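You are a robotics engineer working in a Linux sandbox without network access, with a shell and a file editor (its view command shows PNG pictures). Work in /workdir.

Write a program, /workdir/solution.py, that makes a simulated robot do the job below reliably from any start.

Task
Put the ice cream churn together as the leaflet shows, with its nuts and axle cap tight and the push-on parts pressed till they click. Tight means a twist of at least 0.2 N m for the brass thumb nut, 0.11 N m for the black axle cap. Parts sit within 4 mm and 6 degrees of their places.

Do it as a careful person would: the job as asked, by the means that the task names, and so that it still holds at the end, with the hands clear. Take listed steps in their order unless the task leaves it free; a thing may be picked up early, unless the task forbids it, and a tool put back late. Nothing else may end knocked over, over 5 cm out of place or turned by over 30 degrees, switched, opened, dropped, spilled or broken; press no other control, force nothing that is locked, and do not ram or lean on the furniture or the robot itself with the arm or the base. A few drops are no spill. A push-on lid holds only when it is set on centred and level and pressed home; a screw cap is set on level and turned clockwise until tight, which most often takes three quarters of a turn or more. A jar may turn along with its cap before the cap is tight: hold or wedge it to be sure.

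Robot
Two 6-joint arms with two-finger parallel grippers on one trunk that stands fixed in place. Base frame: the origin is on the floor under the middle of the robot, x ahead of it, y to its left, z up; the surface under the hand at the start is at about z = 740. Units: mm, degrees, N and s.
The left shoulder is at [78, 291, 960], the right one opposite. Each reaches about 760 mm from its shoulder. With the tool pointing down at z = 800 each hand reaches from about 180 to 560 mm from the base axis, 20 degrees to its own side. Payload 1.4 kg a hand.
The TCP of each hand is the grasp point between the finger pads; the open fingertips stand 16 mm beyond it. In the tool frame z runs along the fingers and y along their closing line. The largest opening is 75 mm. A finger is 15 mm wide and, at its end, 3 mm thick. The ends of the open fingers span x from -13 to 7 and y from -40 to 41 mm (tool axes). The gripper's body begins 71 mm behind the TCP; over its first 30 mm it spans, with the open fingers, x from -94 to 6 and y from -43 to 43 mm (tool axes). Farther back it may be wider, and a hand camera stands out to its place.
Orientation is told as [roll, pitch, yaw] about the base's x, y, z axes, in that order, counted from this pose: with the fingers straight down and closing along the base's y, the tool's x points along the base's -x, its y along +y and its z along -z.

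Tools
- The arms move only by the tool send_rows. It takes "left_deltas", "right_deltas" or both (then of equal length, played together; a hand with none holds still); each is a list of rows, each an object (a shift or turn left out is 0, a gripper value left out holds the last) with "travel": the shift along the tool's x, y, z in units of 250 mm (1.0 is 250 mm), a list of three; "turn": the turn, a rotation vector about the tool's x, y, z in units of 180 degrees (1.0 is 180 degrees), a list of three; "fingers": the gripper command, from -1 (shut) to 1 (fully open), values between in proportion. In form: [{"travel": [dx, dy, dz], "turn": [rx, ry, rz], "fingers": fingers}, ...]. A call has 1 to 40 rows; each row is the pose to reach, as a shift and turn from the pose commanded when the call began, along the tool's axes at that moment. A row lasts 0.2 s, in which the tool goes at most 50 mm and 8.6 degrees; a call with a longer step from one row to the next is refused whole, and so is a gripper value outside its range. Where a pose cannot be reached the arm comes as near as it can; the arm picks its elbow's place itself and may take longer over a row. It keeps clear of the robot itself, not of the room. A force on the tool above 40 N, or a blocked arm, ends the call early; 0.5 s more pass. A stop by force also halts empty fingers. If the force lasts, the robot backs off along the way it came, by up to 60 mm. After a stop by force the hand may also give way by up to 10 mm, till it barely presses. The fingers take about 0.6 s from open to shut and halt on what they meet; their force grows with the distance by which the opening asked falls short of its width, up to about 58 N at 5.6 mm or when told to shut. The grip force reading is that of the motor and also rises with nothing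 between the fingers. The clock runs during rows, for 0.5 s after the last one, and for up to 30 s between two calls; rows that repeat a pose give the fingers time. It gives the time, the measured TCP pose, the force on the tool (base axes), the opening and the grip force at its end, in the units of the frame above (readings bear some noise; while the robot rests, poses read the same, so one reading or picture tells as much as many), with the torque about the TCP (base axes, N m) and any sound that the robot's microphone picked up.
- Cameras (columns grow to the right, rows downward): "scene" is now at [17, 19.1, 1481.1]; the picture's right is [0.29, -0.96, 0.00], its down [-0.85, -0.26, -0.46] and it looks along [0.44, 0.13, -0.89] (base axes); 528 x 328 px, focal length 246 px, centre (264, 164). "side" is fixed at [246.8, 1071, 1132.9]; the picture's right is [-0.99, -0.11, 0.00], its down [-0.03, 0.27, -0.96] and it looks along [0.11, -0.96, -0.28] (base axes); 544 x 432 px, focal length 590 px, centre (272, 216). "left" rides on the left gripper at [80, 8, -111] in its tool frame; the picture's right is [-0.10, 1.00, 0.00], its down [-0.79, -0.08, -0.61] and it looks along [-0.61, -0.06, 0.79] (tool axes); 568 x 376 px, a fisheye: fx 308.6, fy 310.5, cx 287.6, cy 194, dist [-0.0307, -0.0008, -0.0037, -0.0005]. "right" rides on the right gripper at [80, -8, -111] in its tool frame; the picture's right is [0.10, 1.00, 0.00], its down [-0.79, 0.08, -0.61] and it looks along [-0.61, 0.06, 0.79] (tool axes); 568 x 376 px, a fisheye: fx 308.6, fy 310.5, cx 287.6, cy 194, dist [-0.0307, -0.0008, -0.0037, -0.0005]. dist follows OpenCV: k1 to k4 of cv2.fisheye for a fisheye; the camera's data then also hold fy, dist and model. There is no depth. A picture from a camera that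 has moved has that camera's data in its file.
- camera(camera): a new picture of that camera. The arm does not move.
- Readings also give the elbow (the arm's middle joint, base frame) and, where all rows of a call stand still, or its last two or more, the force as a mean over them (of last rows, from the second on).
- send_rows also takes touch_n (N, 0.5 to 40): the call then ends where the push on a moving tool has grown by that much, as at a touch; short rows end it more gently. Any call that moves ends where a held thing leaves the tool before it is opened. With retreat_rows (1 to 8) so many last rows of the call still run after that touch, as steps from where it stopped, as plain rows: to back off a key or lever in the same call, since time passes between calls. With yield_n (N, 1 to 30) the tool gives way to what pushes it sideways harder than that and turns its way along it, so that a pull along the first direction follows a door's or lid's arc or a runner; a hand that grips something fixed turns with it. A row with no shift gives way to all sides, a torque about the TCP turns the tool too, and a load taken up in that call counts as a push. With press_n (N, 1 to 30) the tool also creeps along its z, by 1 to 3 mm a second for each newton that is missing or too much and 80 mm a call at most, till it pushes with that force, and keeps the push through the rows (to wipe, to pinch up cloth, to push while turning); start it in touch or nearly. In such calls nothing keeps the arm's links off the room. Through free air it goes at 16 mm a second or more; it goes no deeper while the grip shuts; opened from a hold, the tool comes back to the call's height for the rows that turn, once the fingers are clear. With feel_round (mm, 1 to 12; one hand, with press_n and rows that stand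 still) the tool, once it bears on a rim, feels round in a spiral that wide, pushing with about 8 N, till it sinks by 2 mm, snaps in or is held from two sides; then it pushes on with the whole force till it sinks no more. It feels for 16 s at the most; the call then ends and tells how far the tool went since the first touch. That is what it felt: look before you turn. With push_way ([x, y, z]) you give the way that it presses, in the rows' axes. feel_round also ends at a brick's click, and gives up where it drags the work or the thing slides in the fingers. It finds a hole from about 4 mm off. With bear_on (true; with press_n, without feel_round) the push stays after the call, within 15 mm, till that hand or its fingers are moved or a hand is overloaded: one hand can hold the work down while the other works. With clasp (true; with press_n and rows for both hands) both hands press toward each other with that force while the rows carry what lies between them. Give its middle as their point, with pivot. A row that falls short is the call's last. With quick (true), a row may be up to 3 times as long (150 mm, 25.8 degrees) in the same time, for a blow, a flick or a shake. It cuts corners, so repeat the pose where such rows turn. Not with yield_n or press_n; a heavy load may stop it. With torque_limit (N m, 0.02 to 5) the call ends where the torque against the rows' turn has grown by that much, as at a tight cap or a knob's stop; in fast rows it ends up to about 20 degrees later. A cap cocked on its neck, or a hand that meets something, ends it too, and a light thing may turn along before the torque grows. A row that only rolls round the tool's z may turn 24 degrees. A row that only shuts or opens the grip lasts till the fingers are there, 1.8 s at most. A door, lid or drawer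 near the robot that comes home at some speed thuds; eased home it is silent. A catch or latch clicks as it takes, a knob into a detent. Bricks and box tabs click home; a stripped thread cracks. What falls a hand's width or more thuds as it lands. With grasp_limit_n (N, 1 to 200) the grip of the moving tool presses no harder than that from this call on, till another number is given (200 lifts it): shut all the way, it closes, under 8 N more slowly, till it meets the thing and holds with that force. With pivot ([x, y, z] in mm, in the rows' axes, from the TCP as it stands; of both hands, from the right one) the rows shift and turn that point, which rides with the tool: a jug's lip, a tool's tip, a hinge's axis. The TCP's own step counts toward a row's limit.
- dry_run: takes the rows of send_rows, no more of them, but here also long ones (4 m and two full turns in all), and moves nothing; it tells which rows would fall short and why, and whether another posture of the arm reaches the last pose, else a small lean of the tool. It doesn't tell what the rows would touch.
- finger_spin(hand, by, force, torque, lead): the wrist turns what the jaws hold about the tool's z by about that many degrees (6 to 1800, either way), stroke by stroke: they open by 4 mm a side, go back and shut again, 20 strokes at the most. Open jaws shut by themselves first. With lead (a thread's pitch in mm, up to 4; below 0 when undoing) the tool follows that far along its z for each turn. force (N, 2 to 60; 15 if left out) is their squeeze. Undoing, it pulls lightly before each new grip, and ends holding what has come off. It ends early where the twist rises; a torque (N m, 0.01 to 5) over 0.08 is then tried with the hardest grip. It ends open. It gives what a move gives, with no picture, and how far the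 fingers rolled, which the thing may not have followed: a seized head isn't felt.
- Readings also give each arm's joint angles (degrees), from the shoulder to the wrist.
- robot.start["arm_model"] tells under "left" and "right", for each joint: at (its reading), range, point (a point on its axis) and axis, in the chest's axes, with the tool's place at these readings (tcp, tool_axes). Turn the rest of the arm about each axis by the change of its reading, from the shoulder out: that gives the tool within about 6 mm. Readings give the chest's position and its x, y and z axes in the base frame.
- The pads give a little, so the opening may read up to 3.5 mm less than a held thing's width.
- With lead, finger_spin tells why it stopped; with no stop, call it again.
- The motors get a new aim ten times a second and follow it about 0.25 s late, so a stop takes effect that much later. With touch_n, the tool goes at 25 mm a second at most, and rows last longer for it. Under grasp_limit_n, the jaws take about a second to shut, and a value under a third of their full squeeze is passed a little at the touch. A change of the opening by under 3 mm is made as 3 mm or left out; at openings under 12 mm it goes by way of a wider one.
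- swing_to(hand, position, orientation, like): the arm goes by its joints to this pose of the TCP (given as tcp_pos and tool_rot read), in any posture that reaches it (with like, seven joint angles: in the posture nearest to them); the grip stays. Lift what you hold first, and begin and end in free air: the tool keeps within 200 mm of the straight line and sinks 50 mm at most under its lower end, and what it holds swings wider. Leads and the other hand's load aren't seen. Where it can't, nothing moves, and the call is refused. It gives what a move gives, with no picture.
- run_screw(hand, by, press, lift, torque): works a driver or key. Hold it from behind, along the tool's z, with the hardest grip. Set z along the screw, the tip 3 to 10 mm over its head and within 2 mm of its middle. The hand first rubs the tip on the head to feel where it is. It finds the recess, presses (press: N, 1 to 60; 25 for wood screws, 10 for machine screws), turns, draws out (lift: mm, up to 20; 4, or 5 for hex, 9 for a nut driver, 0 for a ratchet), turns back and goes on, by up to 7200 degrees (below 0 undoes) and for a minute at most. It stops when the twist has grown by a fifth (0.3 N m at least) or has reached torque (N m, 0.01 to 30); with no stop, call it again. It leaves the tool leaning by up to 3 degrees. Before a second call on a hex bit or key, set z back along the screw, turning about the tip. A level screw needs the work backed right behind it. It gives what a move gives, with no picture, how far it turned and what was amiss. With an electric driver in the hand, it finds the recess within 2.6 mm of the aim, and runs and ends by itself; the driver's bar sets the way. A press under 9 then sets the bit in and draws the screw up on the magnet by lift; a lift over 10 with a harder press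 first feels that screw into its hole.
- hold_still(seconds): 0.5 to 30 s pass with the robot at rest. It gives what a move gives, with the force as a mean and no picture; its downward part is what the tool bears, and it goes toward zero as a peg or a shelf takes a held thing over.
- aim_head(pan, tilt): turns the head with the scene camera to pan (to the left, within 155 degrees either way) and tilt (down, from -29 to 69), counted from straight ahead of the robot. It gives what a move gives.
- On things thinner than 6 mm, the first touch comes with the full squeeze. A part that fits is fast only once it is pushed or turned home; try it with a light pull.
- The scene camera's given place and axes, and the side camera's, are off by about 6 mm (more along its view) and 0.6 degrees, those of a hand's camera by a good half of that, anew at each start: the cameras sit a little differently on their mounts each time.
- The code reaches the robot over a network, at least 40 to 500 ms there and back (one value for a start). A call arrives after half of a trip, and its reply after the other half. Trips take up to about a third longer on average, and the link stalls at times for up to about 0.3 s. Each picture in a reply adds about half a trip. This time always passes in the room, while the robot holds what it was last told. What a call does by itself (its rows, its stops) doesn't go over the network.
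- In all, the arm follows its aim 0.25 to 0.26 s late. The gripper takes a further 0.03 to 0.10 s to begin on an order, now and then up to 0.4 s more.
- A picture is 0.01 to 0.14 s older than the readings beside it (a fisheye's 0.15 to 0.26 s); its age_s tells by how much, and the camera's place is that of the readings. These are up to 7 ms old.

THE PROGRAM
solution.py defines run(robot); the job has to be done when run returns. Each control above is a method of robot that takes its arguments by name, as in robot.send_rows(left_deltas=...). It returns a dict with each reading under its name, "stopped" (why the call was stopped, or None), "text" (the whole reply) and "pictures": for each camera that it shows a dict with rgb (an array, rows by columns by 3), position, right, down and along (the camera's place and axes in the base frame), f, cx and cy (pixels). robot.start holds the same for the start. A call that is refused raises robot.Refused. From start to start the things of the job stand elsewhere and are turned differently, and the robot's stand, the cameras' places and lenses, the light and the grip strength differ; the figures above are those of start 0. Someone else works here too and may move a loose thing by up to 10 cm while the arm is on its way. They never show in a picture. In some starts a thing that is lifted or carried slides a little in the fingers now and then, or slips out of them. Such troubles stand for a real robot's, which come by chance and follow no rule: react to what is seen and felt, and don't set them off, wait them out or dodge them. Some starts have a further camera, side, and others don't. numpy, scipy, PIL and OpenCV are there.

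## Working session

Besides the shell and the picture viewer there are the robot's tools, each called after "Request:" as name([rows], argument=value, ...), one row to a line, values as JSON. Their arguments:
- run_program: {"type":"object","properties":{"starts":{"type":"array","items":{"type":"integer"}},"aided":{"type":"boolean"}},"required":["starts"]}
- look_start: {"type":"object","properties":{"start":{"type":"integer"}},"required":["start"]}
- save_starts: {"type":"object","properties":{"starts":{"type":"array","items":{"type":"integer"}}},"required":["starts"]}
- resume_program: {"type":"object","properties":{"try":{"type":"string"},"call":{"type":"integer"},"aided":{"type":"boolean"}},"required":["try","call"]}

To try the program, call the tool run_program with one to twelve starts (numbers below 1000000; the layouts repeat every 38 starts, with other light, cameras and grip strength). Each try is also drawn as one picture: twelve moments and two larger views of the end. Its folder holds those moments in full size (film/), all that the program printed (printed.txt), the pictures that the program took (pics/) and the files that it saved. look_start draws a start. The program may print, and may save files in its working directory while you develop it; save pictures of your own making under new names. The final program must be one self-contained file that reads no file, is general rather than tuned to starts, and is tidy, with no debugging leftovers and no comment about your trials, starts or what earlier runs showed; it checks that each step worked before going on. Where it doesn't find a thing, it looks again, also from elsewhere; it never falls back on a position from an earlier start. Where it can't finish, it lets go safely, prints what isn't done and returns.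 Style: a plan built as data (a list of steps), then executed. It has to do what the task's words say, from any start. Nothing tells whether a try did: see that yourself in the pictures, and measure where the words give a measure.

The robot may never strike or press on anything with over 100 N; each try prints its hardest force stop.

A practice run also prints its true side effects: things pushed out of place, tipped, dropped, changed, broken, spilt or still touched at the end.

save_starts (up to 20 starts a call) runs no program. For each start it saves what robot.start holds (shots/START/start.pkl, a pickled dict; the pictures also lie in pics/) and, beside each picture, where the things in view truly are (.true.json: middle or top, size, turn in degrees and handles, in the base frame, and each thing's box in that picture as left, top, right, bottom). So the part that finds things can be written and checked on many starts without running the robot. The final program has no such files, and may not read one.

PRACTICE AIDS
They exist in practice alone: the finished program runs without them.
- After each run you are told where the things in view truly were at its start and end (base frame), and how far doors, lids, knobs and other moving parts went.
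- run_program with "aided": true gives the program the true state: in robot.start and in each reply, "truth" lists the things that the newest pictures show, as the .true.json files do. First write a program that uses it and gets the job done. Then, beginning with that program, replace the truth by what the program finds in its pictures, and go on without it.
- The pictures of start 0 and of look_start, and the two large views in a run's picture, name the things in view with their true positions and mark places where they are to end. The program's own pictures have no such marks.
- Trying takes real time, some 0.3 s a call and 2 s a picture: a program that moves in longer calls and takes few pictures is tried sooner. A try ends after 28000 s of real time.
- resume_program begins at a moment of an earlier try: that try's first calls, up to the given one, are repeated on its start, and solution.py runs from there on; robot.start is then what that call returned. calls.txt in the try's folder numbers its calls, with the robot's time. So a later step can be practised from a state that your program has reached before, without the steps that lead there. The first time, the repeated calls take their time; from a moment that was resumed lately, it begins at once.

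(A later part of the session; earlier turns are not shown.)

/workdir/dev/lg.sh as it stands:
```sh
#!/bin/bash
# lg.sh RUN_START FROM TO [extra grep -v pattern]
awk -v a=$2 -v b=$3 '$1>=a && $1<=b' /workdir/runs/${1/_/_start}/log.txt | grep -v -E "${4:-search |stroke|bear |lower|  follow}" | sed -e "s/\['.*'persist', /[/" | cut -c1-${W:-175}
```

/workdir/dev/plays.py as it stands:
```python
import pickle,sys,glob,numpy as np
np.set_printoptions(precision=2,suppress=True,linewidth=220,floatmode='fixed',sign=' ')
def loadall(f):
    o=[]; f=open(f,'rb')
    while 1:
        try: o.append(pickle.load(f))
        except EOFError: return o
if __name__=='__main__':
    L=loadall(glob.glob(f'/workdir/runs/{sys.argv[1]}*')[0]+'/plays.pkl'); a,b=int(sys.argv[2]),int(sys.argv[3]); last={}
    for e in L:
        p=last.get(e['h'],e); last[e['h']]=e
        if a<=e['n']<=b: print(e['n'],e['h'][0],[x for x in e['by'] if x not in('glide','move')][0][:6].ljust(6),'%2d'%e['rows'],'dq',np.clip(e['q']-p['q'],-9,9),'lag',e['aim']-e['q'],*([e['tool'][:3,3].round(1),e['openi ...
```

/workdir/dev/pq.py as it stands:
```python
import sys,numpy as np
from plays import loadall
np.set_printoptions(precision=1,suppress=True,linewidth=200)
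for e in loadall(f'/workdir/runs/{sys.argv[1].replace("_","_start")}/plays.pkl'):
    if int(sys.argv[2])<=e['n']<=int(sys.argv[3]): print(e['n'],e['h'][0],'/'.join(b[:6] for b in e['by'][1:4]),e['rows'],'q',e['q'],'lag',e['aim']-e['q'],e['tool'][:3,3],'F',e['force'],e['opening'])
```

Request:
run_program(starts=[81,82,84,85,87,88,63,64,67,70,71,73], aided=true)

```text
start 81: the program ran to its end; ended at 2206 s after 1166 calls; force stops 0; side effects: none; picture: runs/037_start81/film.png
truly, at the start (base frame, mm): wooden churn pail middle [401.0, 103.0, 815.0], turned -115.0 degrees; cream can middle [466.0, 512.0, 798.0], turned -81.0 degrees; white dasher middle [558.0, 309.0, 809.0], turned -52.0 degrees; can lid middle [379.0, 438.0, 759.0], turned -81.0 degrees; green gear bridge middle [279.0, 376.0, 779.0], turned -78.0 degrees; large yellow gear middle [277.0, -248.0, 762.0], turned 67.0 degrees; brass thumb nut middle [243.0, -150.0, 755.0], turned -151.0 degrees; brass thumb nut middle [293.0, -168.0, 755.0], turned 169.0 degrees; small orange gear middle [415.0, -244.0, 753.0], turned 49.0 degrees; clear gear cover middle [354.0, -239.0, 757.0], turned -92.0 degrees; green crank middle [434.0, -164.0, 760.0], turned -2.0 degrees; black axle cap middle [431.0, -298.0, 756.0], turned 80.0 degrees; red crank grip middle [584.0, -57.0, 751.0], turned 73.0 degrees; blue gear board middle [377.0, -209.0, 745.0], turned -92.0 degrees; grey can board middle [386.0, 439.0, 747.0], turned -81.0 degrees
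truly, at the end (base frame, mm): wooden churn pail middle [354.0, 53.0, 815.0], turned -117.0 degrees; cream can middle [354.0, 52.0, 800.0], turned -126.0 degrees; white dasher middle [354.0, 52.0, 823.0], turned -102.0 degrees; can lid middle [354.0, 52.0, 855.0], turned -150.0 degrees; green gear bridge middle [355.0, 52.0, 895.0], turned 62.0 degrees; large yellow gear middle [371.0, 85.0, 896.0], turned -107.0 degrees; brass thumb nut middle [313.0, -27.0, 885.0], turned 85.0 degrees; brass thumb nut middle [396.0, 133.0, 885.0], turned -164.0 degrees; small orange gear middle [354.0, 52.0, 887.0], turned -96.0 degrees; clear gear cover middle [365.0, 72.0, 888.0], turned 63.0 degrees; green crank middle [397.0, 71.0, 910.0], turned 62.0 degrees; black axle cap middle [371.0, 84.0, 919.0], turned 159.0 degrees; red crank grip middle [425.0, 56.0, 927.0], turned -96.0 degrees; grey can board middle [386.0, 439.0, 747.0], turned -81.0 degrees; blue gear board middle [377.0, -209.0, 745.0], turned -92.0 degrees
grip: the fingers did not get to the grip
The churn is put together.

start 82: the program ran to its end; ended at 1982 s after 1041 calls; force stops 1, the hardest at 40 N; side effects: none; picture: runs/037_start82/film.png
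truly, at the start (base frame, mm): wooden churn pail middle [397.0, 111.0, 815.0], turned 31.0 degrees; cream can middle [487.0, 473.0, 799.0], turned 98.0 degrees; white dasher middle [467.0, 353.0, 817.0], turned 8.0 degrees; can lid middle [369.0, 408.0, 759.0], turned -95.0 degrees; green gear bridge middle [220.0, 482.0, 774.0], turned -80.0 degrees; large yellow gear middle [309.0, -181.0, 762.0], turned -86.0 degrees; brass thumb nut middle [448.0, -339.0, 755.0], turned 156.0 degrees; brass thumb nut middle [211.0, -263.0, 755.0], turned -141.0 degrees; small orange gear middle [243.0, -319.0, 753.0], turned -86.0 degrees; clear gear cover middle [319.0, -280.0, 757.0], turned -86.0 degrees; green crank middle [397.0, -156.0, 760.0], turned -99.0 degrees; black axle cap middle [398.0, -303.0, 756.0], turned -86.0 degrees; red crank grip middle [538.0, -99.0, 751.0], turned 22.0 degrees; blue gear board middle [339.0, -247.0, 745.0], turned -86.0 degrees; grey can board middle [377.0, 408.0, 747.0], turned -95.0 degrees; churn leaflet middle [703.0, 77.0, 873.0], turned -89.0 degrees
truly, at the end (base frame, mm): wooden churn pail middle [358.0, 75.0, 815.0], turned 35.0 degrees; cream can middle [358.0, 75.0, 800.0], turned 36.0 degrees; white dasher middle [358.0, 75.0, 823.0], turned -40.0 degrees; can lid middle [357.0, 76.0, 855.0], turned 148.0 degrees; green gear bridge middle [358.0, 76.0, 895.0], turned 35.0 degrees; large yellow gear middle [388.0, 96.0, 896.0], turned -69.0 degrees; brass thumb nut middle [431.0, 127.0, 885.0], turned -5.0 degrees; brass thumb nut middle [284.0, 24.0, 885.0], turned -49.0 degrees; small orange gear middle [358.0, 75.0, 887.0], turned 131.0 degrees; clear gear cover middle [376.0, 88.0, 888.0], turned 35.0 degrees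; green crank middle [405.0, 73.0, 910.0], turned 37.0 degrees; black axle cap middle [388.0, 96.0, 919.0], turned 3.0 degrees; red crank grip middle [424.0, 47.0, 927.0], turned -125.0 degrees; grey can board middle [377.0, 408.0, 747.0], turned -95.0 degrees; blue gear board middle [339.0, -247.0, 745.0], turned -86.0 degrees
can: the left arm was stopped: stopped in row 21 (left hand): the force on the tool passed its limit at 40 N (the readings are from after the stop); the commanded pose is now the measured one
The churn is put together.

start 84: the program ran to its end; ended at 2323 s after 1119 calls; force stops 0; side effects: none; picture: runs/037_start84/film.png
truly, at the start (base frame, mm): wooden churn pail middle [494.0, 108.0, 815.0], turned 178.0 degrees; cream can middle [724.0, 469.0, 790.0], turned -33.0 degrees; white dasher middle [577.0, 276.0, 810.0], turned -96.0 degrees; can lid middle [472.0, 423.0, 759.0], turned -81.0 degrees; green gear bridge middle [381.0, 408.0, 780.0], turned -81.0 degrees; large yellow gear middle [443.0, -121.0, 762.0], turned -49.0 degrees; brass thumb nut middle [376.0, -145.0, 755.0], turned -81.0 degrees; brass thumb nut middle [386.0, -210.0, 755.0], turned -81.0 degrees; small orange gear middle [365.0, -281.0, 753.0], turned 134.0 degrees; clear gear cover middle [469.0, -232.0, 757.0], turned -81.0 degrees; green crank middle [533.0, -143.0, 760.0], turned 9.0 degrees; black axle cap middle [550.0, -248.0, 756.0], turned -81.0 degrees; red crank grip middle [691.0, -113.0, 751.0], turned -9.0 degrees; blue gear board middle [486.0, -198.0, 745.0], turned -81.0 degrees; grey can board middle [480.0, 424.0, 747.0], turned -81.0 degrees
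truly, at the end (base frame, mm): wooden churn pail middle [379.0, 87.0, 815.0], turned -146.0 degrees; cream can middle [378.0, 87.0, 800.0], turned -94.0 degrees; white dasher middle [378.0, 87.0, 823.0], turned -116.0 degrees; can lid middle [377.0, 87.0, 855.0], turned -159.0 degrees; green gear bridge middle [378.0, 87.0, 895.0], turned -146.0 degrees; large yellow gear middle [348.0, 67.0, 896.0], turned 21.0 degrees; brass thumb nut middle [305.0, 37.0, 885.0], turned -44.0 degrees; brass thumb nut middle [454.0, 137.0, 885.0], turned -7.0 degrees; small orange gear middle [378.0, 87.0, 887.0], turned 55.0 degrees; clear gear cover middle [360.0, 75.0, 888.0], turned -146.0 degrees; green crank middle [332.0, 91.0, 910.0], turned -148.0 degrees; black axle cap middle [348.0, 67.0, 919.0], turned -20.0 degrees; red crank grip middle [315.0, 118.0, 927.0], turned -105.0 degrees; grey can board middle [480.0, 424.0, 747.0], turned -81.0 degrees
can: the left arm was stopped: stopped in row 5 (left hand): the held thing left the tool; the commanded pose is now the measured one
can: the fingers did not get to the can
grip: the fingers did not get to the grip
The churn is put together.

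start 85: the program ran to its end; ended at 1926 s after 982 calls; force stops 0; side effects: none; picture: runs/037_start85/film.png
truly, at the start (base frame, mm): wooden churn pail middle [540.0, 97.0, 815.0], turned -66.0 degrees; cream can middle [600.0, 459.0, 798.0], turned -99.0 degrees; white dasher middle [581.0, 341.0, 817.0], turned -99.0 degrees; can lid middle [494.0, 415.0, 759.0], turned -99.0 degrees; green gear bridge middle [365.0, 479.0, 777.0], turned -116.0 degrees; large yellow gear middle [449.0, -169.0, 762.0], turned -88.0 degrees; brass thumb nut middle [353.0, -136.0, 755.0], turned -10.0 degrees; brass thumb nut middle [348.0, -307.0, 755.0], turned -61.0 degrees; small orange gear middle [394.0, -181.0, 753.0], turned -83.0 degrees; clear gear cover middle [454.0, -268.0, 757.0], turned -88.0 degrees; green crank middle [529.0, -188.0, 760.0], turned 2.0 degrees; black axle cap middle [516.0, -295.0, 756.0], turned -12.0 degrees; red crank grip middle [594.0, -282.0, 760.0], turned 126.0 degrees; blue gear board middle [476.0, -236.0, 745.0], turned -88.0 degrees; grey can board middle [501.0, 414.0, 747.0], turned -99.0 degrees
truly, at the end (base frame, mm): wooden churn pail middle [389.0, 17.0, 815.0], turned -68.0 degrees; cream can middle [388.0, 17.0, 800.0], turned -126.0 degrees; white dasher middle [388.0, 17.0, 823.0], turned -141.0 degrees; can lid middle [387.0, 18.0, 855.0], turned 167.0 degrees; green gear bridge middle [388.0, 18.0, 895.0], turned 111.0 degrees; large yellow gear middle [375.0, 51.0, 896.0], turned -88.0 degrees; brass thumb nut middle [356.0, 101.0, 885.0], turned -152.0 degrees; brass thumb nut middle [422.0, -67.0, 885.0], turned -147.0 degrees; small orange gear middle [388.0, 17.0, 887.0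], turned -62.0 degrees; clear gear cover middle [380.0, 38.0, 888.0], turned 111.0 degrees; green crank middle [401.0, 62.0, 910.0], turned 112.0 degrees; black axle cap middle [374.0, 51.0, 919.0], turned -121.0 degrees; red crank grip middle [431.0, 74.0, 927.0], turned -95.0 degrees; grey can board middle [501.0, 414.0, 747.0], turned -99.0 degrees; blue gear board middle [476.0, -236.0, 745.0], turned -88.0 degrees
The churn is put together.

start 87: the program ran to its end; ended at 2210 s after 1095 calls; force stops 0; side effects: none; picture: runs/037_start87/film.png
truly, at the start (base frame, mm): wooden churn pail middle [409.0, 37.0, 815.0], turned 31.0 degrees; cream can middle [545.0, 472.0, 798.0], turned -80.0 degrees; white dasher middle [530.0, 227.0, 809.0], turned -87.0 degrees; can lid middle [459.0, 396.0, 759.0], turned -80.0 degrees; green gear bridge middle [347.0, 366.0, 780.0], turned 100.0 degrees; large yellow gear middle [398.0, -159.0, 762.0], turned -89.0 degrees; brass thumb nut middle [471.0, -329.0, 755.0], turned -20.0 degrees; brass thumb nut middle [291.0, -213.0, 755.0], turned 90.0 degrees; small orange gear middle [344.0, -322.0, 753.0], turned -111.0 degrees; clear gear cover middle [402.0, -257.0, 757.0], turned -89.0 degrees; green crank middle [478.0, -179.0, 760.0], turned 1.0 degrees; black axle cap middle [332.0, -265.0, 756.0], turned -163.0 degrees; red crank grip middle [613.0, -56.0, 751.0], turned 12.0 degrees; blue gear board middle [424.0, -226.0, 745.0], turned -89.0 degrees; grey can board middle [467.0, 398.0, 747.0], turned -80.0 degrees
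truly, at the end (base frame, mm): wooden churn pail middle [409.0, 38.0, 815.0], turned 31.0 degrees; cream can middle [408.0, 38.0, 800.0], turned -96.0 degrees; white dasher middle [408.0, 37.0, 823.0], turned -118.0 degrees; can lid middle [407.0, 38.0, 855.0], turned -156.0 degrees; green gear bridge middle [407.0, 38.0, 895.0], turned -149.0 degrees; large yellow gear middle [377.0, 19.0, 896.0], turned 92.0 degrees; brass thumb nut middle [486.0, 85.0, 885.0], turned 75.0 degrees; brass thumb nut middle [332.0, -9.0, 885.0], turned 4.0 degrees; small orange gear middle [408.0, 37.0, 887.0], turned -94.0 degrees; clear gear cover middle [389.0, 27.0, 888.0], turned -149.0 degrees; green crank middle [362.0, 44.0, 910.0], turned -149.0 degrees; black axle cap middle [377.0, 19.0, 919.0], turned 64.0 degrees; red crank grip middle [345.0, 72.0, 927.0], turned 97.0 degrees; grey can board middle [467.0, 398.0, 747.0], turned -80.0 degrees; blue gear board middle [424.0, -226.0, 745.0], turned -89.0 degrees
grip: the fingers did not get to the grip
The churn is put together.

start 88: the program ran to its end; ended at 1849 s after 1017 calls; force stops 0; side effects: none; picture: runs/037_start88/film.png
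truly, at the start (base frame, mm): wooden churn pail middle [526.0, 42.0, 815.0], turned -49.0 degrees; cream can middle [515.0, 391.0, 798.0], turned -88.0 degrees; white dasher middle [656.0, 286.0, 809.0], turned -105.0 degrees; can lid middle [419.0, 328.0, 759.0], turned -88.0 degrees; green gear bridge middle [327.0, 325.0, 780.0], turned -88.0 degrees; large yellow gear middle [366.0, -202.0, 762.0], turned 169.0 degrees; brass thumb nut middle [285.0, -254.0, 750.0], turned 159.0 degrees; brass thumb nut middle [401.0, -350.0, 755.0], turned -138.0 degrees; small orange gear middle [358.0, -299.0, 753.0], turned 165.0 degrees; clear gear cover middle [498.0, -360.0, 757.0], turned -179.0 degrees; green crank middle [500.0, -228.0, 760.0], turned 0.0 degrees; black axle cap middle [573.0, -372.0, 756.0], turned -13.0 degrees; red crank grip middle [648.0, -167.0, 751.0], turned 103.0 degrees; grey can board middle [427.0, 328.0, 747.0], turned -88.0 degrees; blue gear board middle [445.0, -275.0, 745.0], turned -90.0 degrees
truly, at the end (base frame, mm): wooden churn pail middle [375.0, 5.0, 815.0], turned -50.0 degrees; cream can middle [374.0, 6.0, 800.0], turned -132.0 degrees; white dasher middle [374.0, 6.0, 823.0], turned -154.0 degrees; can lid middle [374.0, 6.0, 855.0], turned -149.0 degrees; green gear bridge middle [375.0, 6.0, 895.0], turned -50.0 degrees; large yellow gear middle [398.0, -21.0, 896.0], turned 106.0 degrees; brass thumb nut middle [433.0, -64.0, 885.0], turned 67.0 degrees; brass thumb nut middle [318.0, 74.0, 885.0], turned 80.0 degrees; small orange gear middle [374.0, 6.0, 887.0], turned 128.0 degrees; clear gear cover middle [389.0, -10.0, 888.0], turned -50.0 degrees; green crank middle [375.0, -39.0, 910.0], turned -51.0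 degrees; black axle cap middle [398.0, -21.0, 919.0], turned 46.0 degrees; red crank grip middle [351.0, -60.0, 927.0], turned -42.0 degrees; grey can board middle [427.0, 328.0, 747.0], turned -88.0 degrees; blue gear board middle [445.0, -275.0, 745.0], turned -90.0 degrees
The churn is put together.

start 63: the program ran to its end; ended at 2339 s after 1110 calls; force stops 0; side effects: none; picture: runs/037_start63/film.png
truly, at the start (base frame, mm): wooden churn pail middle [477.0, 179.0, 815.0], turned -53.0 degrees; cream can middle [566.0, 516.0, 798.0], turned -106.0 degrees; white dasher middle [534.0, 400.0, 817.0], turned -106.0 degrees; can lid middle [456.0, 484.0, 759.0], turned -106.0 degrees; green gear bridge middle [354.0, 481.0, 780.0], turned -103.0 degrees; large yellow gear middle [435.0, -42.0, 762.0], turned -113.0 degrees; brass thumb nut middle [502.0, -173.0, 755.0], turned -175.0 degrees; brass thumb nut middle [338.0, -143.0, 755.0], turned -107.0 degrees; small orange gear middle [385.0, -237.0, 753.0], turned 25.0 degrees; clear gear cover middle [438.0, -160.0, 757.0], turned -85.0 degrees; green crank middle [508.0, -76.0, 760.0], turned 5.0 degrees; black axle cap middle [506.0, -226.0, 756.0], turned -137.0 degrees; red crank grip middle [571.0, -38.0, 760.0], turned 110.0 degrees; blue gear board middle [457.0, -127.0, 745.0], turned -85.0 degrees; grey can board middle [464.0, 482.0, 747.0], turned -106.0 degrees
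truly, at the end (base frame, mm): wooden churn pail middle [338.0, 77.0, 815.0], turned -54.0 degrees; cream can middle [338.0, 78.0, 800.0], turned -162.0 degrees; white dasher middle [339.0, 78.0, 823.0], turned -158.0 degrees; can lid middle [339.0, 79.0, 855.0], turned -4.0 degrees; green gear bridge middle [337.0, 78.0, 895.0], turned 127.0 degrees; large yellow gear middle [316.0, 107.0, 896.0], turned -12.0 degrees; brass thumb nut middle [392.0, 5.0, 885.0], turned 144.0 degrees; brass thumb nut middle [285.0, 150.0, 885.0], turned -134.0 degrees; small orange gear middle [339.0, 78.0, 887.0], turned 54.0 degrees; clear gear cover middle [324.0, 96.0, 888.0], turned 127.0 degrees; green crank middle [339.0, 125.0, 910.0], turned 128.0 degrees; black axle cap middle [316.0, 107.0, 919.0], turned -65.0 degrees; red crank grip middle [364.0, 144.0, 927.0], turned 41.0 degrees; grey can board middle [464.0, 482.0, 747.0], turned -106.0 degrees
The churn is put together.

start 64: the program ran to its end; ended at 2067 s after 1127 calls; force stops 0; side effects: none; picture: runs/037_start64/film.png
truly, at the start (base frame, mm): wooden churn pail middle [403.0, 125.0, 815.0], turned -141.0 degrees; cream can middle [518.0, 500.0, 798.0], turned -84.0 degrees; white dasher middle [552.0, 376.0, 817.0], turned 39.0 degrees; can lid middle [427.0, 431.0, 759.0], turned -84.0 degrees; green gear bridge middle [293.0, 403.0, 777.0], turned -95.0 degrees; large yellow gear middle [353.0, -95.0, 762.0], turned -86.0 degrees; brass thumb nut middle [278.0, -99.0, 755.0], turned -86.0 degrees; brass thumb nut middle [257.0, -146.0, 755.0], turned 170.0 degrees; small orange gear middle [275.0, -210.0, 753.0], turned -128.0 degrees; clear gear cover middle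 [368.0, -191.0, 757.0], turned 90.0 degrees; green crank middle [435.0, -112.0, 760.0], turned 4.0 degrees; black axle cap middle [450.0, -248.0, 756.0], turned 169.0 degrees; red crank grip middle [604.0, -46.0, 751.0], turned 64.0 degrees; blue gear board middle [383.0, -162.0, 745.0], turned -86.0 degrees; grey can board middle [435.0, 431.0, 747.0], turned -84.0 degrees
truly, at the end (base frame, mm): wooden churn pail middle [324.0, 74.0, 815.0], turned -142.0 degrees; cream can middle [323.0, 74.0, 800.0], turned -157.0 degrees; white dasher middle [323.0, 73.0, 823.0], turned 142.0 degrees; can lid middle [322.0, 74.0, 855.0], turned -164.0 degrees; green gear bridge middle [323.0, 74.0, 895.0], turned 37.0 degrees; large yellow gear middle [351.0, 96.0, 896.0], turned -102.0 degrees; brass thumb nut middle [395.0, 129.0, 885.0], turned -28.0 degrees; brass thumb nut middle [253.0, 19.0, 885.0], turned -39.0 degrees; small orange gear middle [323.0, 73.0, 887.0], turned 159.0 degrees; clear gear cover middle [340.0, 88.0, 888.0], turned 37.0 degrees; green crank middle [369.0, 73.0, 910.0], turned 37.0 degrees; black axle cap middle [352.0, 96.0, 919.0], turned 157.0 degrees; red crank grip middle [388.0, 48.0, 927.0], turned -23.0 degrees; grey can board middle [435.0, 431.0, 747.0], turned -84.0 degrees; blue gear board middle [383.0, -162.0, 745.0], turned -86.0 degrees
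dasher: the fingers missed the dasher
The churn is put together.

start 67: the program ran to its end; ended at 1770 s after 961 calls; force stops 0; side effects: none; picture: runs/037_start67/film.png
truly, at the start (base frame, mm): wooden churn pail middle [401.0, 6.0, 815.0], turned 128.0 degrees; cream can middle [488.0, 393.0, 798.0], turned -74.0 degrees; white dasher middle [522.0, 278.0, 817.0], turned -74.0 degrees; can lid middle [411.0, 308.0, 759.0], turned -74.0 degrees; green gear bridge middle [258.0, 271.0, 773.0], turned 115.0 degrees; large yellow gear middle [356.0, -224.0, 762.0], turned -92.0 degrees; brass thumb nut middle [255.0, -281.0, 755.0], turned -50.0 degrees; brass thumb nut middle [513.0, -399.0, 755.0], turned 68.0 degrees; small orange gear middle [276.0, -354.0, 753.0], turned -92.0 degrees; clear gear cover middle [356.0, -323.0, 757.0], turned -92.0 degrees; green crank middle [435.0, -248.0, 760.0], turned -2.0 degrees; black axle cap middle [444.0, -398.0, 756.0], turned -7.0 degrees; red crank grip middle [588.0, -237.0, 751.0], turned -90.0 degrees; blue gear board middle [379.0, -293.0, 745.0], turned -92.0 degrees; grey can board middle [419.0, 310.0, 747.0], turned -74.0 degrees
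truly, at the end (base frame, mm): wooden churn pail middle [402.0, 7.0, 815.0], turned 129.0 degrees; cream can middle [401.0, 7.0, 800.0], turned -134.0 degrees; white dasher middle [401.0, 6.0, 823.0], turned -111.0 degrees; can lid middle [401.0, 6.0, 855.0], turned 175.0 degrees; green gear bridge middle [401.0, 7.0, 895.0], turned 129.0 degrees; large yellow gear middle [378.0, 35.0, 896.0], turned -124.0 degrees; brass thumb nut middle [345.0, 77.0, 885.0], turned 84.0 degrees; brass thumb nut middle [458.0, -63.0, 885.0], turned 53.0 degrees; small orange gear middle [401.0, 6.0, 887.0], turned -144.0 degrees; clear gear cover middle [387.0, 24.0, 888.0], turned 128.0 degrees; green crank middle [400.0, 54.0, 910.0], turned 130.0 degrees; black axle cap middle [378.0, 35.0, 919.0], turned -119.0 degrees; red crank grip middle [424.0, 75.0, 927.0], turned 137.0 degrees; blue gear board middle [379.0, -293.0, 745.0], turned -92.0 degrees; grey can board middle [419.0, 310.0, 747.0], turned -74.0 degrees
The churn is put together.

start 70: the program ran to its end; ended at 1867 s after 1001 calls; force stops 0; side effects: none; picture: runs/037_start70/film.png
truly, at the start (base frame, mm): wooden churn pail middle [437.0, 184.0, 815.0], turned -69.0 degrees; cream can middle [562.0, 537.0, 798.0], turned -82.0 degrees; white dasher middle [579.0, 418.0, 817.0], turned -82.0 degrees; can lid middle [473.0, 464.0, 759.0], turned -82.0 degrees; green gear bridge middle [363.0, 530.0, 779.0], turned 95.0 degrees; large yellow gear middle [492.0, -159.0, 762.0], turned -170.0 degrees; brass thumb nut middle [493.0, -219.0, 755.0], turned -9.0 degrees; brass thumb nut middle [291.0, -48.0, 755.0], turned -123.0 degrees; small orange gear middle [344.0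, -246.0, 753.0], turned -137.0 degrees; clear gear cover middle [418.0, -159.0, 757.0], turned -77.0 degrees; green crank middle [475.0, -66.0, 760.0], turned 13.0 degrees; black axle cap middle [309.0, -93.0, 756.0], turned 137.0 degrees; red crank grip middle [644.0, -36.0, 751.0], turned 35.0 degrees; grey can board middle [481.0, 465.0, 747.0], turned -82.0 degrees; blue gear board middle [433.0, -124.0, 745.0], turned -77.0 degrees
truly, at the end (base frame, mm): wooden churn pail middle [330.0, 99.0, 815.0], turned -117.0 degrees; cream can middle [330.0, 100.0, 800.0], turned -106.0 degrees; white dasher middle [330.0, 99.0, 823.0], turned -130.0 degrees; can lid middle [329.0, 99.0, 855.0], turned 141.0 degrees; green gear bridge middle [330.0, 101.0, 895.0], turned 63.0 degrees; large yellow gear middle [346.0, 133.0, 896.0], turned -149.0 degrees; brass thumb nut middle [370.0, 180.0, 885.0], turned 100.0 degrees; brass thumb nut middle [290.0, 19.0, 885.0], turned -145.0 degrees; small orange gear middle [330.0, 99.0, 887.0], turned 87.0 degrees; clear gear cover middle [340.0, 120.0, 888.0], turned 63.0 degrees; green crank middle [373.0, 122.0, 910.0], turned 67.0 degrees; black axle cap middle [346.0, 133.0, 919.0], turned -109.0 degrees; red crank grip middle [403.0, 109.0, 927.0], turned -105.0 degrees; grey can board middle [481.0, 465.0, 747.0], turned -82.0 degrees
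grip: no clear way was found
The churn is put together.

start 71: the program ran to its end; ended at 2044 s after 1059 calls; force stops 0; side effects: none; picture: runs/037_start71/film.png
truly, at the start (base frame, mm): wooden churn pail middle [462.0, 107.0, 815.0], turned 12.0 degrees; cream can middle [528.0, 527.0, 798.0], turned -83.0 degrees; white dasher middle [543.0, 408.0, 817.0], turned -83.0 degrees; can lid middle [438.0, 455.0, 759.0], turned -83.0 degrees; green gear bridge middle [294.0, 369.0, 774.0], turned 114.0 degrees; large yellow gear middle [420.0, -107.0, 762.0], turned -90.0 degrees; brass thumb nut middle [364.0, -73.0, 755.0], turned -142.0 degrees; brass thumb nut middle [344.0, -305.0, 750.0], turned -134.0 degrees; small orange gear middle [317.0, -183.0, 753.0], turned -79.0 degrees; clear gear cover middle [428.0, -233.0, 757.0], turned 173.0 degrees; green crank middle [500.0, -129.0, 760.0], turned 0.0 degrees; black axle cap middle [500.0, -235.0, 756.0], turned -90.0 degrees; red crank grip middle [560.0, -262.0, 760.0], turned 52.0 degrees; blue gear board middle [445.0, -175.0, 745.0], turned -90.0 degrees; grey can board middle [446.0, 456.0, 747.0], turned -83.0 degrees
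truly, at the end (base frame, mm): wooden churn pail middle [335.0, 78.0, 815.0], turned 8.0 degrees; cream can middle [335.0, 77.0, 800.0], turned -107.0 degrees; white dasher middle [333.0, 77.0, 823.0], turned -128.0 degrees; can lid middle [334.0, 77.0, 855.0], turned -139.0 degrees; green gear bridge middle [334.0, 77.0, 895.0], turned 8.0 degrees; large yellow gear middle [369.0, 83.0, 896.0], turned -109.0 degrees; brass thumb nut middle [424.0, 91.0, 885.0], turned 153.0 degrees; brass thumb nut middle [246.0, 65.0, 885.0], turned 20.0 degrees; small orange gear middle [333.0, 77.0, 887.0], turned -128.0 degrees; clear gear cover middle [356.0, 81.0, 888.0], turned 8.0 degrees; green crank middle [373.0, 54.0, 910.0], turned 7.0 degrees; black axle cap middle [369.0, 83.0, 919.0], turned -68.0 degrees; red crank grip middle [377.0, 22.0, 927.0], turned -77.0 degrees; grey can board middle [446.0, 456.0, 747.0], turned -83.0 degrees; blue gear board middle [445.0, -175.0, 745.0], turned -90.0 degrees
The churn is put together.

start 73: the program ran to its end; ended at 2080 s after 1095 calls; force stops 0; side effects: none; picture: runs/037_start73/film.png
truly, at the start (base frame, mm): wooden churn pail middle [515.0, 25.0, 815.0], turned 131.0 degrees; cream can middle [655.0, 343.0, 790.0], turned 34.0 degrees; white dasher middle [530.0, 299.0, 817.0], turned -87.0 degrees; can lid middle [468.0, 429.0, 759.0], turned 120.0 degrees; green gear bridge middle [337.0, 348.0, 780.0], turned -87.0 degrees; large yellow gear middle [437.0, -206.0, 762.0], turned -96.0 degrees; brass thumb nut middle [346.0, -179.0, 755.0], turned 134.0 degrees; brass thumb nut middle [326.0, -334.0, 755.0], turned -18.0 degrees; small orange gear middle [352.0, -383.0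, 753.0], turned 116.0 degrees; clear gear cover middle [420.0, -315.0, 757.0], turned -90.0 degrees; green crank middle [497.0, -237.0, 760.0], turned 0.0 degrees; black axle cap middle [560.0, -383.0, 756.0], turned -70.0 degrees; red crank grip middle [531.0, -300.0, 760.0], turned -20.0 degrees; blue gear board middle [442.0, -284.0, 745.0], turned -90.0 degrees; grey can board middle [436.0, 354.0, 747.0], turned -87.0 degrees
truly, at the end (base frame, mm): wooden churn pail middle [393.0, -4.0, 815.0], turned 131.0 degrees; cream can middle [392.0, -3.0, 800.0], turned -3.0 degrees; white dasher middle [391.0, -2.0, 823.0], turned -139.0 degrees; can lid middle [392.0, -2.0, 855.0], turned 44.0 degrees; green gear bridge middle [393.0, -3.0, 895.0], turned 131.0 degrees; large yellow gear middle [370.0, 24.0, 896.0], turned -93.0 degrees; brass thumb nut middle [335.0, 64.0, 885.0], turned 15.0 degrees; brass thumb nut middle [452.0, -72.0, 885.0], turned -69.0 degrees; small orange gear middle [391.0, -2.0, 887.0], turned 142.0 degrees; clear gear cover middle [379.0, 14.0, 888.0], turned 131.0 degrees; green crank middle [390.0, 44.0, 910.0], turned 134.0 degrees; black axle cap middle [369.0, 24.0, 919.0], turned 24.0 degrees; red crank grip middle [414.0, 66.0, 927.0], turned 81.0 degrees; grey can board middle [436.0, 354.0, 747.0], turned -87.0 degrees; blue gear board middle [442.0, -284.0, 745.0], turned -90.0 degrees
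The churn is put together.
```

```bash
cd /workdir && grep -h -o "heard: [a-z, ]*" runs/03[4-7]*/log.txt | sort | uniq -c; for s in 82 84 81 87 64 70; do echo "--- $s"; grep -v "search\|bear\|follow" runs/037_start$s/log.txt | grep -B4 -A2 "trouble" | sed -e "s/\['.*'persist', /[/" | cut -c1-230; done
```

```text
    164 heard: snap
      3 heard: thud
      1 heard: thud, thud
--- 82
  72   148  hold pail (396.9 111.2 814.6 y30 t0.2 m0.53) T(398 109 815 y28 t0) lock 0.53 off [-0.3  -1.14 -1.55] 7.1
  73   153       said ['stops so far: 1, the hardest at 40 N', 'stopped in row 21 (left hand): the force on the tool passed its limit at 40 N (the readings are from after the stop); the commanded pose is now the measured o
  74   154       said ['stops so far: 1, the hardest at 40 N']
  75   155       said ['stops so far: 1, the hardest at 40 N']
  75   155 !! trouble the left arm was stopped: stopped in row 21 (left hand): the force on the tool passed its limit at 40 N (the readings are from after the stop); the commanded pose is now the measured one ['carry_out', 'draw_n
  75   155  recover
  75   155  release None
--- 84
  64   140  churn 0.51 pail (493.0 108.8 815.0 y178 t0.1 m0.52) T(494 108 815 y178 t0)
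  73   158  hold pail (493.0 108.8 815.0 y178 t0.1 m0.45) T(494 108 816 y180 t1) lock 0.45 off [-1.04 -0.24  2.12] 7.9
  79   174  release None
  82   180       said ['stopped in row 5 (left hand): the held thing left the tool; the commanded pose is now the measured one']
  84   182 !! trouble the left arm was stopped: stopped in row 5 (left hand): the held thing left the tool; the commanded pose is now the measured one ['drag', 'release', 'rise', 'lead', 'glide', '_logplay', 'play']
  84   182  recover
  84   182  release None
--
 157   327  release can (363.8 669.6 791.7 y90 t0.8 m0.72) T(362 669 790 y50 t0)
 160   332  plan left cost 2.0 hold (0, 40.5, 91) tilt 15 direct
 167   342  inspect can (363.8 670.9 791.9 y89 t0.3 m0.59) T(362 669 790 y50 t0)
 167   342  plan left cost 1.9 hold (0, 40.5, 91) tilt 15 direct
 177   367 !! trouble the fingers did not get to the can ['persist', 'carry_out', 'fetch', 'pick', 'take_hold']
 177   367  recover
 177   367  release None
--
1039  2136  release grip (432.3 -443.5 751.8 y180 t89.9 m0.46) T(432 -441 752 y-1 t90)
1042  2141  plan right cost 5.5 hold (0, 0, 20) tilt 45 direct
1050  2155  inspect grip (431.5 -443.5 755.0 y178 t84.5 m0.35) T(433 -442 752 y-1 t88)
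1050  2155  plan right cost 4.9 hold (0, 0, 20) tilt 40 direct
1060  2186 !! trouble the fingers did not get to the grip ['persist', 'carry_out', 'fetch', 'pick', 'take_hold']
1060  2186  recover
1060  2186  release None
--- 81
1060  1960 == 11 grip cpu 76
1060  1960  plan right cost 8.2 hold (0, 0, 20) tilt 60 direct
1068  1986  inspect grip (583.0 -59.5 751.4 y69 t88.9 m0.38) T(584 -57 751 y73 t89)
1068  1986  plan right cost 6.5 hold (0, 0, 20) tilt 100 relay [ 434.98 -458.5   751.99]
1078  2014 !! trouble the fingers did not get to the grip ['persist', 'carry_out', 'fetch', 'pick', 'take_hold']
1078  2014  recover
1078  2014  release None
--- 87
 989  1914 == 11 grip cpu 70
 989  1914  plan right cost 5.2 hold (0, 0, 20) tilt 85 relay [ 315.02 -151.5   759.99]
 997  1951  inspect grip (612.1 -54.9 752.6 y6 t85.7 m0.45) T(613 -56 751 y12 t89)
 997  1951  plan right cost 7.5 hold (0, 0, 20) tilt 40 relay [ 315.02 -170.    748.  ]
1008  1989 !! trouble the fingers did not get to the grip ['persist', 'carry_out', 'fetch', 'pick', 'take_hold']
1008  1989  recover
1008  1989  release None
--- 64
 136   253 == 1 dasher cpu 32
 136   253  plan left cost 1.8 hold (0, 0, 79) tilt 0 direct
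 142   260  inspect dasher (549.5 378.3 817.8 y39 t0.2 m0.47) T(552 376 817 y39 t0)
 142   260  plan left cost 1.8 hold (0, 0, 79) tilt 0 direct
 150   278 !! trouble the fingers missed the dasher ['persist', 'carry_out', 'fetch', 'pick', 'take_hold']
 150   278  recover
 150   278  release None
--- 70
 925  1706  inspect grip (642.3 -37.2 752.1 y31 t89.1 m0.38) T(644 -36 751 y35 t89)
 925  1706  plan right cost 7.9 hold (0, 0, 19) tilt 90 relay [ 301.9  -123.07  759.99]
 933  1729  hold grip (642.2 -37.2 752.3 y31 t89.0 m0.38) T(644 -37 751 y35 t89) lock 0.32 off [0.73 0.05 0.35] 37.8
 935  1731  picked [ 1.  -0.3  0.5  0.1  0.   0.1] far 0.9 m 0.21
 935  1731 !! trouble no clear way was found ['carry_out', 'fetch', 'put_down', 'go', 'route']
 935  1731  recover
 937  1736 !! trouble the grip sits badly in the fingers ['recover', 'free_hands', 'set_aside', 'put_down', 'easiest']
 937  1736 !! trouble the grip sits badly in the fingers ['recover', 'free_hands', 'set_aside', 'put_down', 'easiest']
 942  1747  release grip (432.5 -440.2 754.0 y-90 t89.3 m0.41) T(435 -439 752 y-87 t90)
 953  1766  churn 0.44 pail (328.5 99.6 815.9 y63 t0.1 m0.54) T(330 99 815 y-117 t0) cap (345.0 133.0 920.6 y63 t0.0 m0.41) T(346 133 919 y-109 t0)
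```

```bash
cd /workdir/dev && ./lg.sh 037_82 50 90 | head -8; python3 pq.py 037_82 70 79; echo; python3 pq.py 037_84 73 84; echo;  python3 pq.py 037_84 169 178; python3 pq.py 037_84 1054 1060; echo; python3 pq.py 037_81 1072 1078; echo; python3 pq.py 037_87 1002 1008; echo; python3 pq.py 037_64 144 151; ./lg.sh 037_64 151 185
```

```text
  57    90    leaflet (698.5 72.5 875.0 y2 t0.0 m0.00) 
  57    90    pail (396.6 110.7 814.5 y30 t0.1 m0.55) T(397 111 815 y31 t0)
  57    90    bridge (221.1 483.9 772.2 y-81 t13.4 m0.66) T(220 482 774 y-80 t13)
  57    90    large gear (306.8 -182.2 762.0 y28 t0.4 m0.39) T(309 -181 762 y-86 t0)
  57    90    crank (395.2 -156.7 760.1 y170 t0.5 m0.57) T(397 -156 760 y-99 t0)
  57    90    nut (446.2 -341.4 755.7 y2 t0.1 m0.59) T(448 -339 755 y156 t0)
  57    90    nut (208.1 -264.1 756.5 y15 t2.2 m0.63) T(211 -263 755 y-141 t0)
  57    90    small gear (240.3 -320.8 753.2 y6 t0.1 m0.39) T(243 -319 753 y-86 t0)
70 l lead/move/settle 7 q [ 38.1  18.5 113.8  49.1  92.5 -86.2] lag [-0.1 -0.5  0.4 -0.2 -0.4 -0.1] [ 333.3  148.2  849.1] F [0.7, -1.5, -0.3] 25.3
71 l lead/move/settle 6 q [ 38.1  19.0 113.7  48.9  92.6 -85.9] lag [-0.0  0.5 -0.2 -0.1 -0.1  0.2] [ 333.6  148.5  846.5] F [-1.1, 1.9, -0.3] 25.3
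72 l take_h/g/drag 6 q [ 37.9  19.0 113.7  48.4  92.8 -85.2] lag [ 0.2  0.5 -0.2  0.3 -0.3 -0.6] [ 334.6  147.8  846.6] F [-1.9, 1.4, -1.0] 7.1
75 l lead/drag/draw_n 21 q [ 53.3  21.3 108.8  54.3  99.6 -63.0] lag [ 0.1  0.0  0.0  0.2 -0.3 -0.1] [ 285.2   99.6  859.6] F [1.6, -0.5, -0.2] 12.7
76 l relax/releas/g 2 q [ 53.1  21.3 108.7  54.3 100.1 -62.3] lag [ 0.1 -0.1 -0.0  0.2 -0.5 -0.8] [ 286.1   99.1  860.2] F [-0.4, 0.5, 3.5] 6.9
77 l releas/g/free_h 2 q [ 53.2  21.3 108.7  54.2 100.0 -62.8] lag [ 0.0 -0.0 -0.1  0.3 -0.4 -0.3] [ 285.9   98.4  860.1] F [-0.7, 2.1, -0.1] 18.8
78 l lead/rise/releas 8 q [ 53.0  17.5 101.8  64.9 100.2 -62.9] lag [-0.2 -0.7 -0.7  0.4  0.2 -0.4] [ 286.8   99.0  909.7] F [0.6, 0.2, -1.3] 18.8
79 l seek_o/inspec/g 2 q [ 53.0  17.2 101.8  65.0 100.1 -63.2] lag [-0.2 -0.4 -0.6  0.3  0.2 -0.1] [ 287.4   98.5  912.0] F [-0.2, 0.1, -0.6] 74.6

73 l take_h/g/drag 6 q [ 27.6  35.2  87.5  59.7  88.9 -98.2] lag [ 0.0  0.3  0.1 -0.2 -0.4  0.1] [ 432.7  150.2  850.9] F [0.1, 1.1, -0.4] 7.9
75 l lead/drag/draw_n 29 q [ 46.2  25.0 103.0  48.5  96.8 -77.1] lag [ 1.9 -0.5  1.1  3.2 -7.3 -0.7] [ 347.7   80.6  858.2] F [7.2, 0.5, 0.5] 7.3
76 l drag/draw_n/carry_ 8 q [ 47.0  24.4 103.4  48.6  95.2 -77.4] lag [  2.2  -0.1   1.1   5.1 -10.3  -1.0] [ 340.8   74.6  858.6] F [7.4, 1.7, 0.4] 6.9
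77 l drag/draw_n/carry_ 7 q [ 47.3  24.2 103.4  48.8  93.8 -77.7] lag [  2.4   0.4   1.3   6.9 -12.5  -1.1] [ 335.9   70.3  858.9] F [6.7, 2.7, 0.1] 6.9
78 l drag/draw_n/carry_ 6 q [ 47.7  24.0 103.1  50.3  91.9 -78.3] lag [  2.3   0.9   1.8   7.3 -13.3  -0.7] [ 328.2   67.4  859.6] F [7.3, 2.5, 2.8] 6.9
79 l drag/draw_n/carry_ 5 q [ 47.7  24.0 103.2  50.3  91.7 -78.4] lag [  2.4   1.5   2.0   8.2 -14.8  -0.5] [ 327.5   67.5  859.4] F [8.0, 1.7, 3.5] 6.9
80 l relax/releas/g 13 q [ 47.6  24.0 103.2  49.4  92.5 -78.1] lag [ 0.1  0.1 -0.0  0.9 -0.8 -0.3] [ 332.1   66.8  860.2] F [0.7, 0.1, 2.0] 6.9
81 l releas/g/drag 2 q [ 46.8  23.9 103.1  51.8  94.0 -77.2] lag [ 0.8  0.2 -0.0 -1.5 -2.2 -1.2] [ 329.6   79.4  861.6] F [0.3, 4.2, -0.7] 19.8
84 l lead/rise/releas 8 q [ 45.6  22.4 100.1  56.1  95.9 -76.9] lag [ 0.1 -0.1  0.1  0.0 -0.3 -0.1] [ 339.2   88.0  883.9] F [-0.9, 0.6, 0.7] 18.8

169 l lead/move/go 9 q [-44.4  38.2  77.7  54.1  87.5 -32.1] lag [ 0.4  0.8  0.7 -0.1  0.3 -0.5] [ 361.0  627.1  873.5] F [0.4, -0.2, 1.3] 20.5
171 l lead/slide/take_h 6 q [-43.7  41.9  79.5  48.5  87.4 -32.4] lag [ 0.1  0.6  0.3 -0.5 -0.6 -0.1] [ 370.4  628.3  839.4] F [-1.0, 0.2, 1.0] 20.5
172 l lead/move/settle 19 q [-43.7  41.6  78.5  48.6  87.9 -32.5] lag [ 0.1 -0.9 -0.5 -0.0  0.2  0.2] [ 373.0  633.5  845.3] F [0.1, -0.1, -1.1] 20.5
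173 l lead/move/settle 15 q [-43.7  41.6  79.6  48.1  87.8 -32.1] lag [ 0.0 -0.0  0.2 -0.0 -0.5  0.3] [ 370.9  630.3  841.0] F [1.1, 1.9, 1.2] 20.5
174 l lead/move/settle 8 q [-43.7  41.5  78.7  48.7  87.9 -32.1] lag [ 0.1  0.1 -0.5  0.2  0.2  0.1] [ 372.3  632.2  845.7] F [-1.4, -1.7, 0.2] 20.5
175 l lead/move/settle 7 q [-43.7  41.5  78.7  48.8  87.8 -32.1] lag [ 0.0 -0.1  0.8 -0.5 -0.5  0.0] [ 372.0  631.3  845.0] F [0.0, 1.0, 1.1] 20.5
176 l lead/move/settle 6 q [-43.8  41.5  79.9  48.2  87.8 -32.2] lag [ 0.2 -0.0 -0.1 -0.1  0.2  0.0] [ 369.0  629.6  840.4] F [1.8, 1.8, 0.5] 20.5
177 l lead/move/settle 7 q [-43.9  41.5  78.4  48.9  87.3 -32.1] lag [ 0.1 -0.0 -0.1 -0.0 -0.2 -0.0] [ 373.3  632.1  846.6] F [-0.2, 0.2, 0.2] 20.5
178 l relax/releas/g 2 q [-43.9  41.6  78.3  49.0  87.3 -32.2] lag [ 0.1 -0.1 -0.0 -0.1 -0.1  0.0] [ 373.0  632.3  846.5] F [-0.5, -1.2, -0.5] 20.5
1054 r lead/slide/take_h 6 q [ -6.8  41.0 108.5  25.2 134.3  83.7] lag [-0.6  1.1 -0.2 -2.1 -0.5 -0.5] [ 428.9 -427.7  761.7] F [-2.5, 2.5, 5.6] 38.6
1055 r lead/move/settle 16 q [ -6.8  41.0 108.6  25.0 134.4  83.7] lag [-0.9  1.1  0.3 -1.9 -0.6 -0.1] [ 428.8 -428.0  761.6] F [-1.5, 4.1, 4.7] 38.6
1056 r lead/move/settle 15 q [ -6.8  40.9 108.9  24.7 134.3  83.6] lag [-1.0  1.3  0.3 -1.7 -0.7 -0.0] [ 428.7 -428.1  761.5] F [1.2, 4.4, 6.6] 38.6
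1057 r lead/move/settle 12 q [ -6.9  40.9 108.7  24.8 134.2  83.5] lag [-1.1  1.5 -0.0 -2.0 -0.7 -0.0] [ 428.9 -428.3  761.6] F [-2.0, 5.0, 6.9] 38.6
1058 r lead/move/settle 13 q [ -7.0  40.8 108.8  24.6 134.1  83.0] lag [-1.2  1.7 -0.2 -1.8 -0.7  0.3] [ 428.9 -428.5  761.7] F [-2.4, 5.1, 8.4] 38.6
1059 r lead/move/settle 14 q [ -7.0  40.9 108.6  24.9 134.1  83.7] lag [-1.4  1.7  0.0 -2.4 -0.2  0.3] [ 429.0 -428.5  761.6] F [-3.0, 4.5, 6.0] 38.3
1060 r lead/move/settle 15 q [ -7.1  40.9 108.8  24.5 134.0  83.1] lag [-1.5  1.9  0.3 -2.3 -0.1  0.5] [ 428.8 -429.1  761.2] F [-1.2, 7.2, 10.0] 38.3

1072 r lead/slide/take_h 6 q [ 20.6  74.4  36.7  48.2  85.4  44.6] lag [ 0.2  2.5 -2.7  1.0 -0.8  0.3] [584.7 -64.7 763.5] F [-5.0, -2.8, 0.6] 38.2
1073 r lead/move/settle 8 q [ 20.5  74.7  36.1  48.5  84.9  44.1] lag [-0.0  2.2 -2.1  0.8 -0.6 -0.2] [585.1 -64.2 764.2] F [1.9, 1.3, 1.0] 38.2
1074 r lead/move/settle 10 q [ 20.4  75.3  34.9  48.8  84.6  44.1] lag [ 0.0  1.8 -1.1 -0.7 -0.6  0.2] [586.8 -64.1 763.9] F [1.6, -0.2, 4.1] 38.2
1075 r lead/move/settle 9 q [ 20.4  74.4  36.7  47.7  84.7  44.0] lag [ 0.3  1.6 -1.3  0.2  0.8  0.2] [585.9 -63.8 764.1] F [4.1, 1.2, 3.2] 38.2
1076 r lead/move/settle 11 q [ 20.3  74.4  36.7  47.8  84.4  44.4] lag [ 0.1  2.6 -2.7  1.4 -0.6  0.5] [585.7 -63.8 763.9] F [-5.7, -2.4, 1.0] 38.2
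1077 r lead/move/settle 10 q [ 20.6  75.2  35.1  48.8  85.3  44.4] lag [ 0.2  2.1 -1.3  0.5  0.3  0.2] [585.9 -63.2 763.3] F [-5.7, -2.3, 3.0] 38.2
1078 r lead/move/settle 10 q [ 20.6  74.6  36.3  47.9  85.2  44.3] lag [ 0.1  1.4 -1.0  0.4 -0.6  0.2] [586.7 -63.4 764.1] F [4.6, 1.0, 3.2] 38.2

1002 r lead/slide/take_h 7 q [ 14.8  79.9  32.1  49.1  45.1 -82.0] lag [ 0.6  1.4  0.1 -1.0 -0.3  0.2] [611.8 -70.3 761.4] F [1.6, -2.0, 3.6] 38.8
1003 r lead/move/settle 14 q [ 15.1  80.6  30.9  48.9  45.3 -82.5] lag [ 0.3  0.7  0.4 -0.9  0.4 -0.1] [614.2 -66.5 761.5] F [-5.0, -1.6, 2.8] 38.8
1004 r lead/move/settle 10 q [ 15.0  79.7  33.0  47.3  44.8 -82.4] lag [ 0.1  0.9 -0.8  0.6 -0.5  0.0] [614.3 -66.3 761.8] F [-3.3, -0.3, 0.8] 38.8
1005 r lead/move/settle 5 q [ 14.9  80.7  30.9  49.0  44.4 -82.5] lag [ 0.1  0.6  0.5 -0.6 -0.4  0.2] [613.3 -66.6 761.6] F [-5.7, -1.3, 1.6] 38.8
1006 r lead/move/settle 16 q [ 15.2  79.9  32.3  47.6  45.2 -82.2] lag [ 0.2 -0.2 -0.3  0.5  0.6 -0.1] [614.5 -64.7 762.5] F [5.0, 0.1, 2.0] 38.8
1007 r lead/move/settle 12 q [ 15.2  80.9  30.3  49.1  45.3 -82.3] lag [ 0.1  0.3  1.3 -0.9  0.6  0.2] [614.8 -66.0 761.7] F [-3.8, -0.9, 0.4] 38.8
1008 r lead/move/settle 17 q [ 15.1  79.6  32.9  47.2  45.1 -82.3] lag [ 0.0  0.2 -1.1  1.0 -0.5  0.1] [614.6 -65.6 762.5] F [5.8, 0.6, 0.3] 38.8

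144 l lead/move/go 5 q [ -4.1  52.3  54.9  70.8  90.2 -98.1] lag [ 0.1 -1.6  1.1 -0.7  0.4 -0.3] [ 550.1  380.4  864.0] F [1.4, 0.1, -0.4] 29.9
146 l lead/slide/take_h 6 q [ -4.1  52.9  61.2  63.9  90.3 -97.9] lag [ 0.2  0.6  0.0 -0.3  0.5  0.2] [ 547.4  379.5  832.2] F [1.5, 1.3, 1.5] 29.9
147 l lead/move/settle 17 q [ -4.1  52.7  59.9  64.5  90.0 -98.0] lag [ 0.1 -0.8 -0.1 -0.2 -0.4  0.1] [ 551.2  379.1  839.7] F [-1.1, 0.4, -0.9] 29.9
148 l lead/move/settle 12 q [ -4.1  52.9  60.7  63.8  90.2 -97.9] lag [-0.0 -0.2  0.5 -0.3 -0.1 -0.0] [ 549.7  378.7  833.8] F [1.9, 0.5, 0.3] 29.9
149 l lead/move/settle 9 q [ -4.1  52.6  60.8  63.8  90.2 -97.9] lag [ 0.0 -0.8 -0.1  0.2  0.5  0.0] [ 549.9  378.9  836.1] F [3.4, 0.3, -0.5] 29.9
150 l take_h/g/pick 6 q [ -4.1  52.7  60.5  64.2  90.4 -97.9] lag [ 0.1 -0.8  0.2 -0.2  0.3  0.1] [ 549.8  379.7  837.4] F [3.9, 0.7, -0.2] 17.4
151 l relax/releas/g 2 q [ -4.2  52.8  60.5  64.0  90.3 -97.9] lag [ 0.1 -0.1 -0.1  0.0  0.1  0.0] [ 549.9  380.3  836.1] F [2.7, 0.1, 0.4] 17.4
 161   299  churn 0.43 pail (323.7 75.1 815.2 y38 t0.1 m0.42) T(325 74 815 y-143 t0) can (323.2 74.4 801.1 y-67 t0.0 m0.62) T(324 73 800 y-157 t0)
 161   299 == 1 dasher cpu 34
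 161   299  plan left cost 1.9 hold (0, 0, 79) tilt 15 direct
 167   308  inspect dasher (550.9 379.4 817.7 y40 t0.2 m0.32) T(552 377 817 y39 t0)
 167   308  plan left cost 2.1 hold (0, 0, 79) tilt 5 direct
 176   332  hold dasher (551.0 379.5 817.9 y40 t0.1 m0.34) T(553 377 818 y39 t0) lock 0.41 off [-0.16  0.23  0.35] 12.9
 178   334  picked [-0.5  0.1  0.1  0.1 -0.1  0.2] far -1.0 m 0.40
 178   334 == fit dasher cpu 35
 182   347  approach dasher (319.9 75.6 928.4 y143 t0.8 m0.48) T(321 75 928 y143 t1) drift [-0.5 -0.4  0.  -0.  -0.   0. ] q [ 51.  14.  97.  67.  94. -89.]
```

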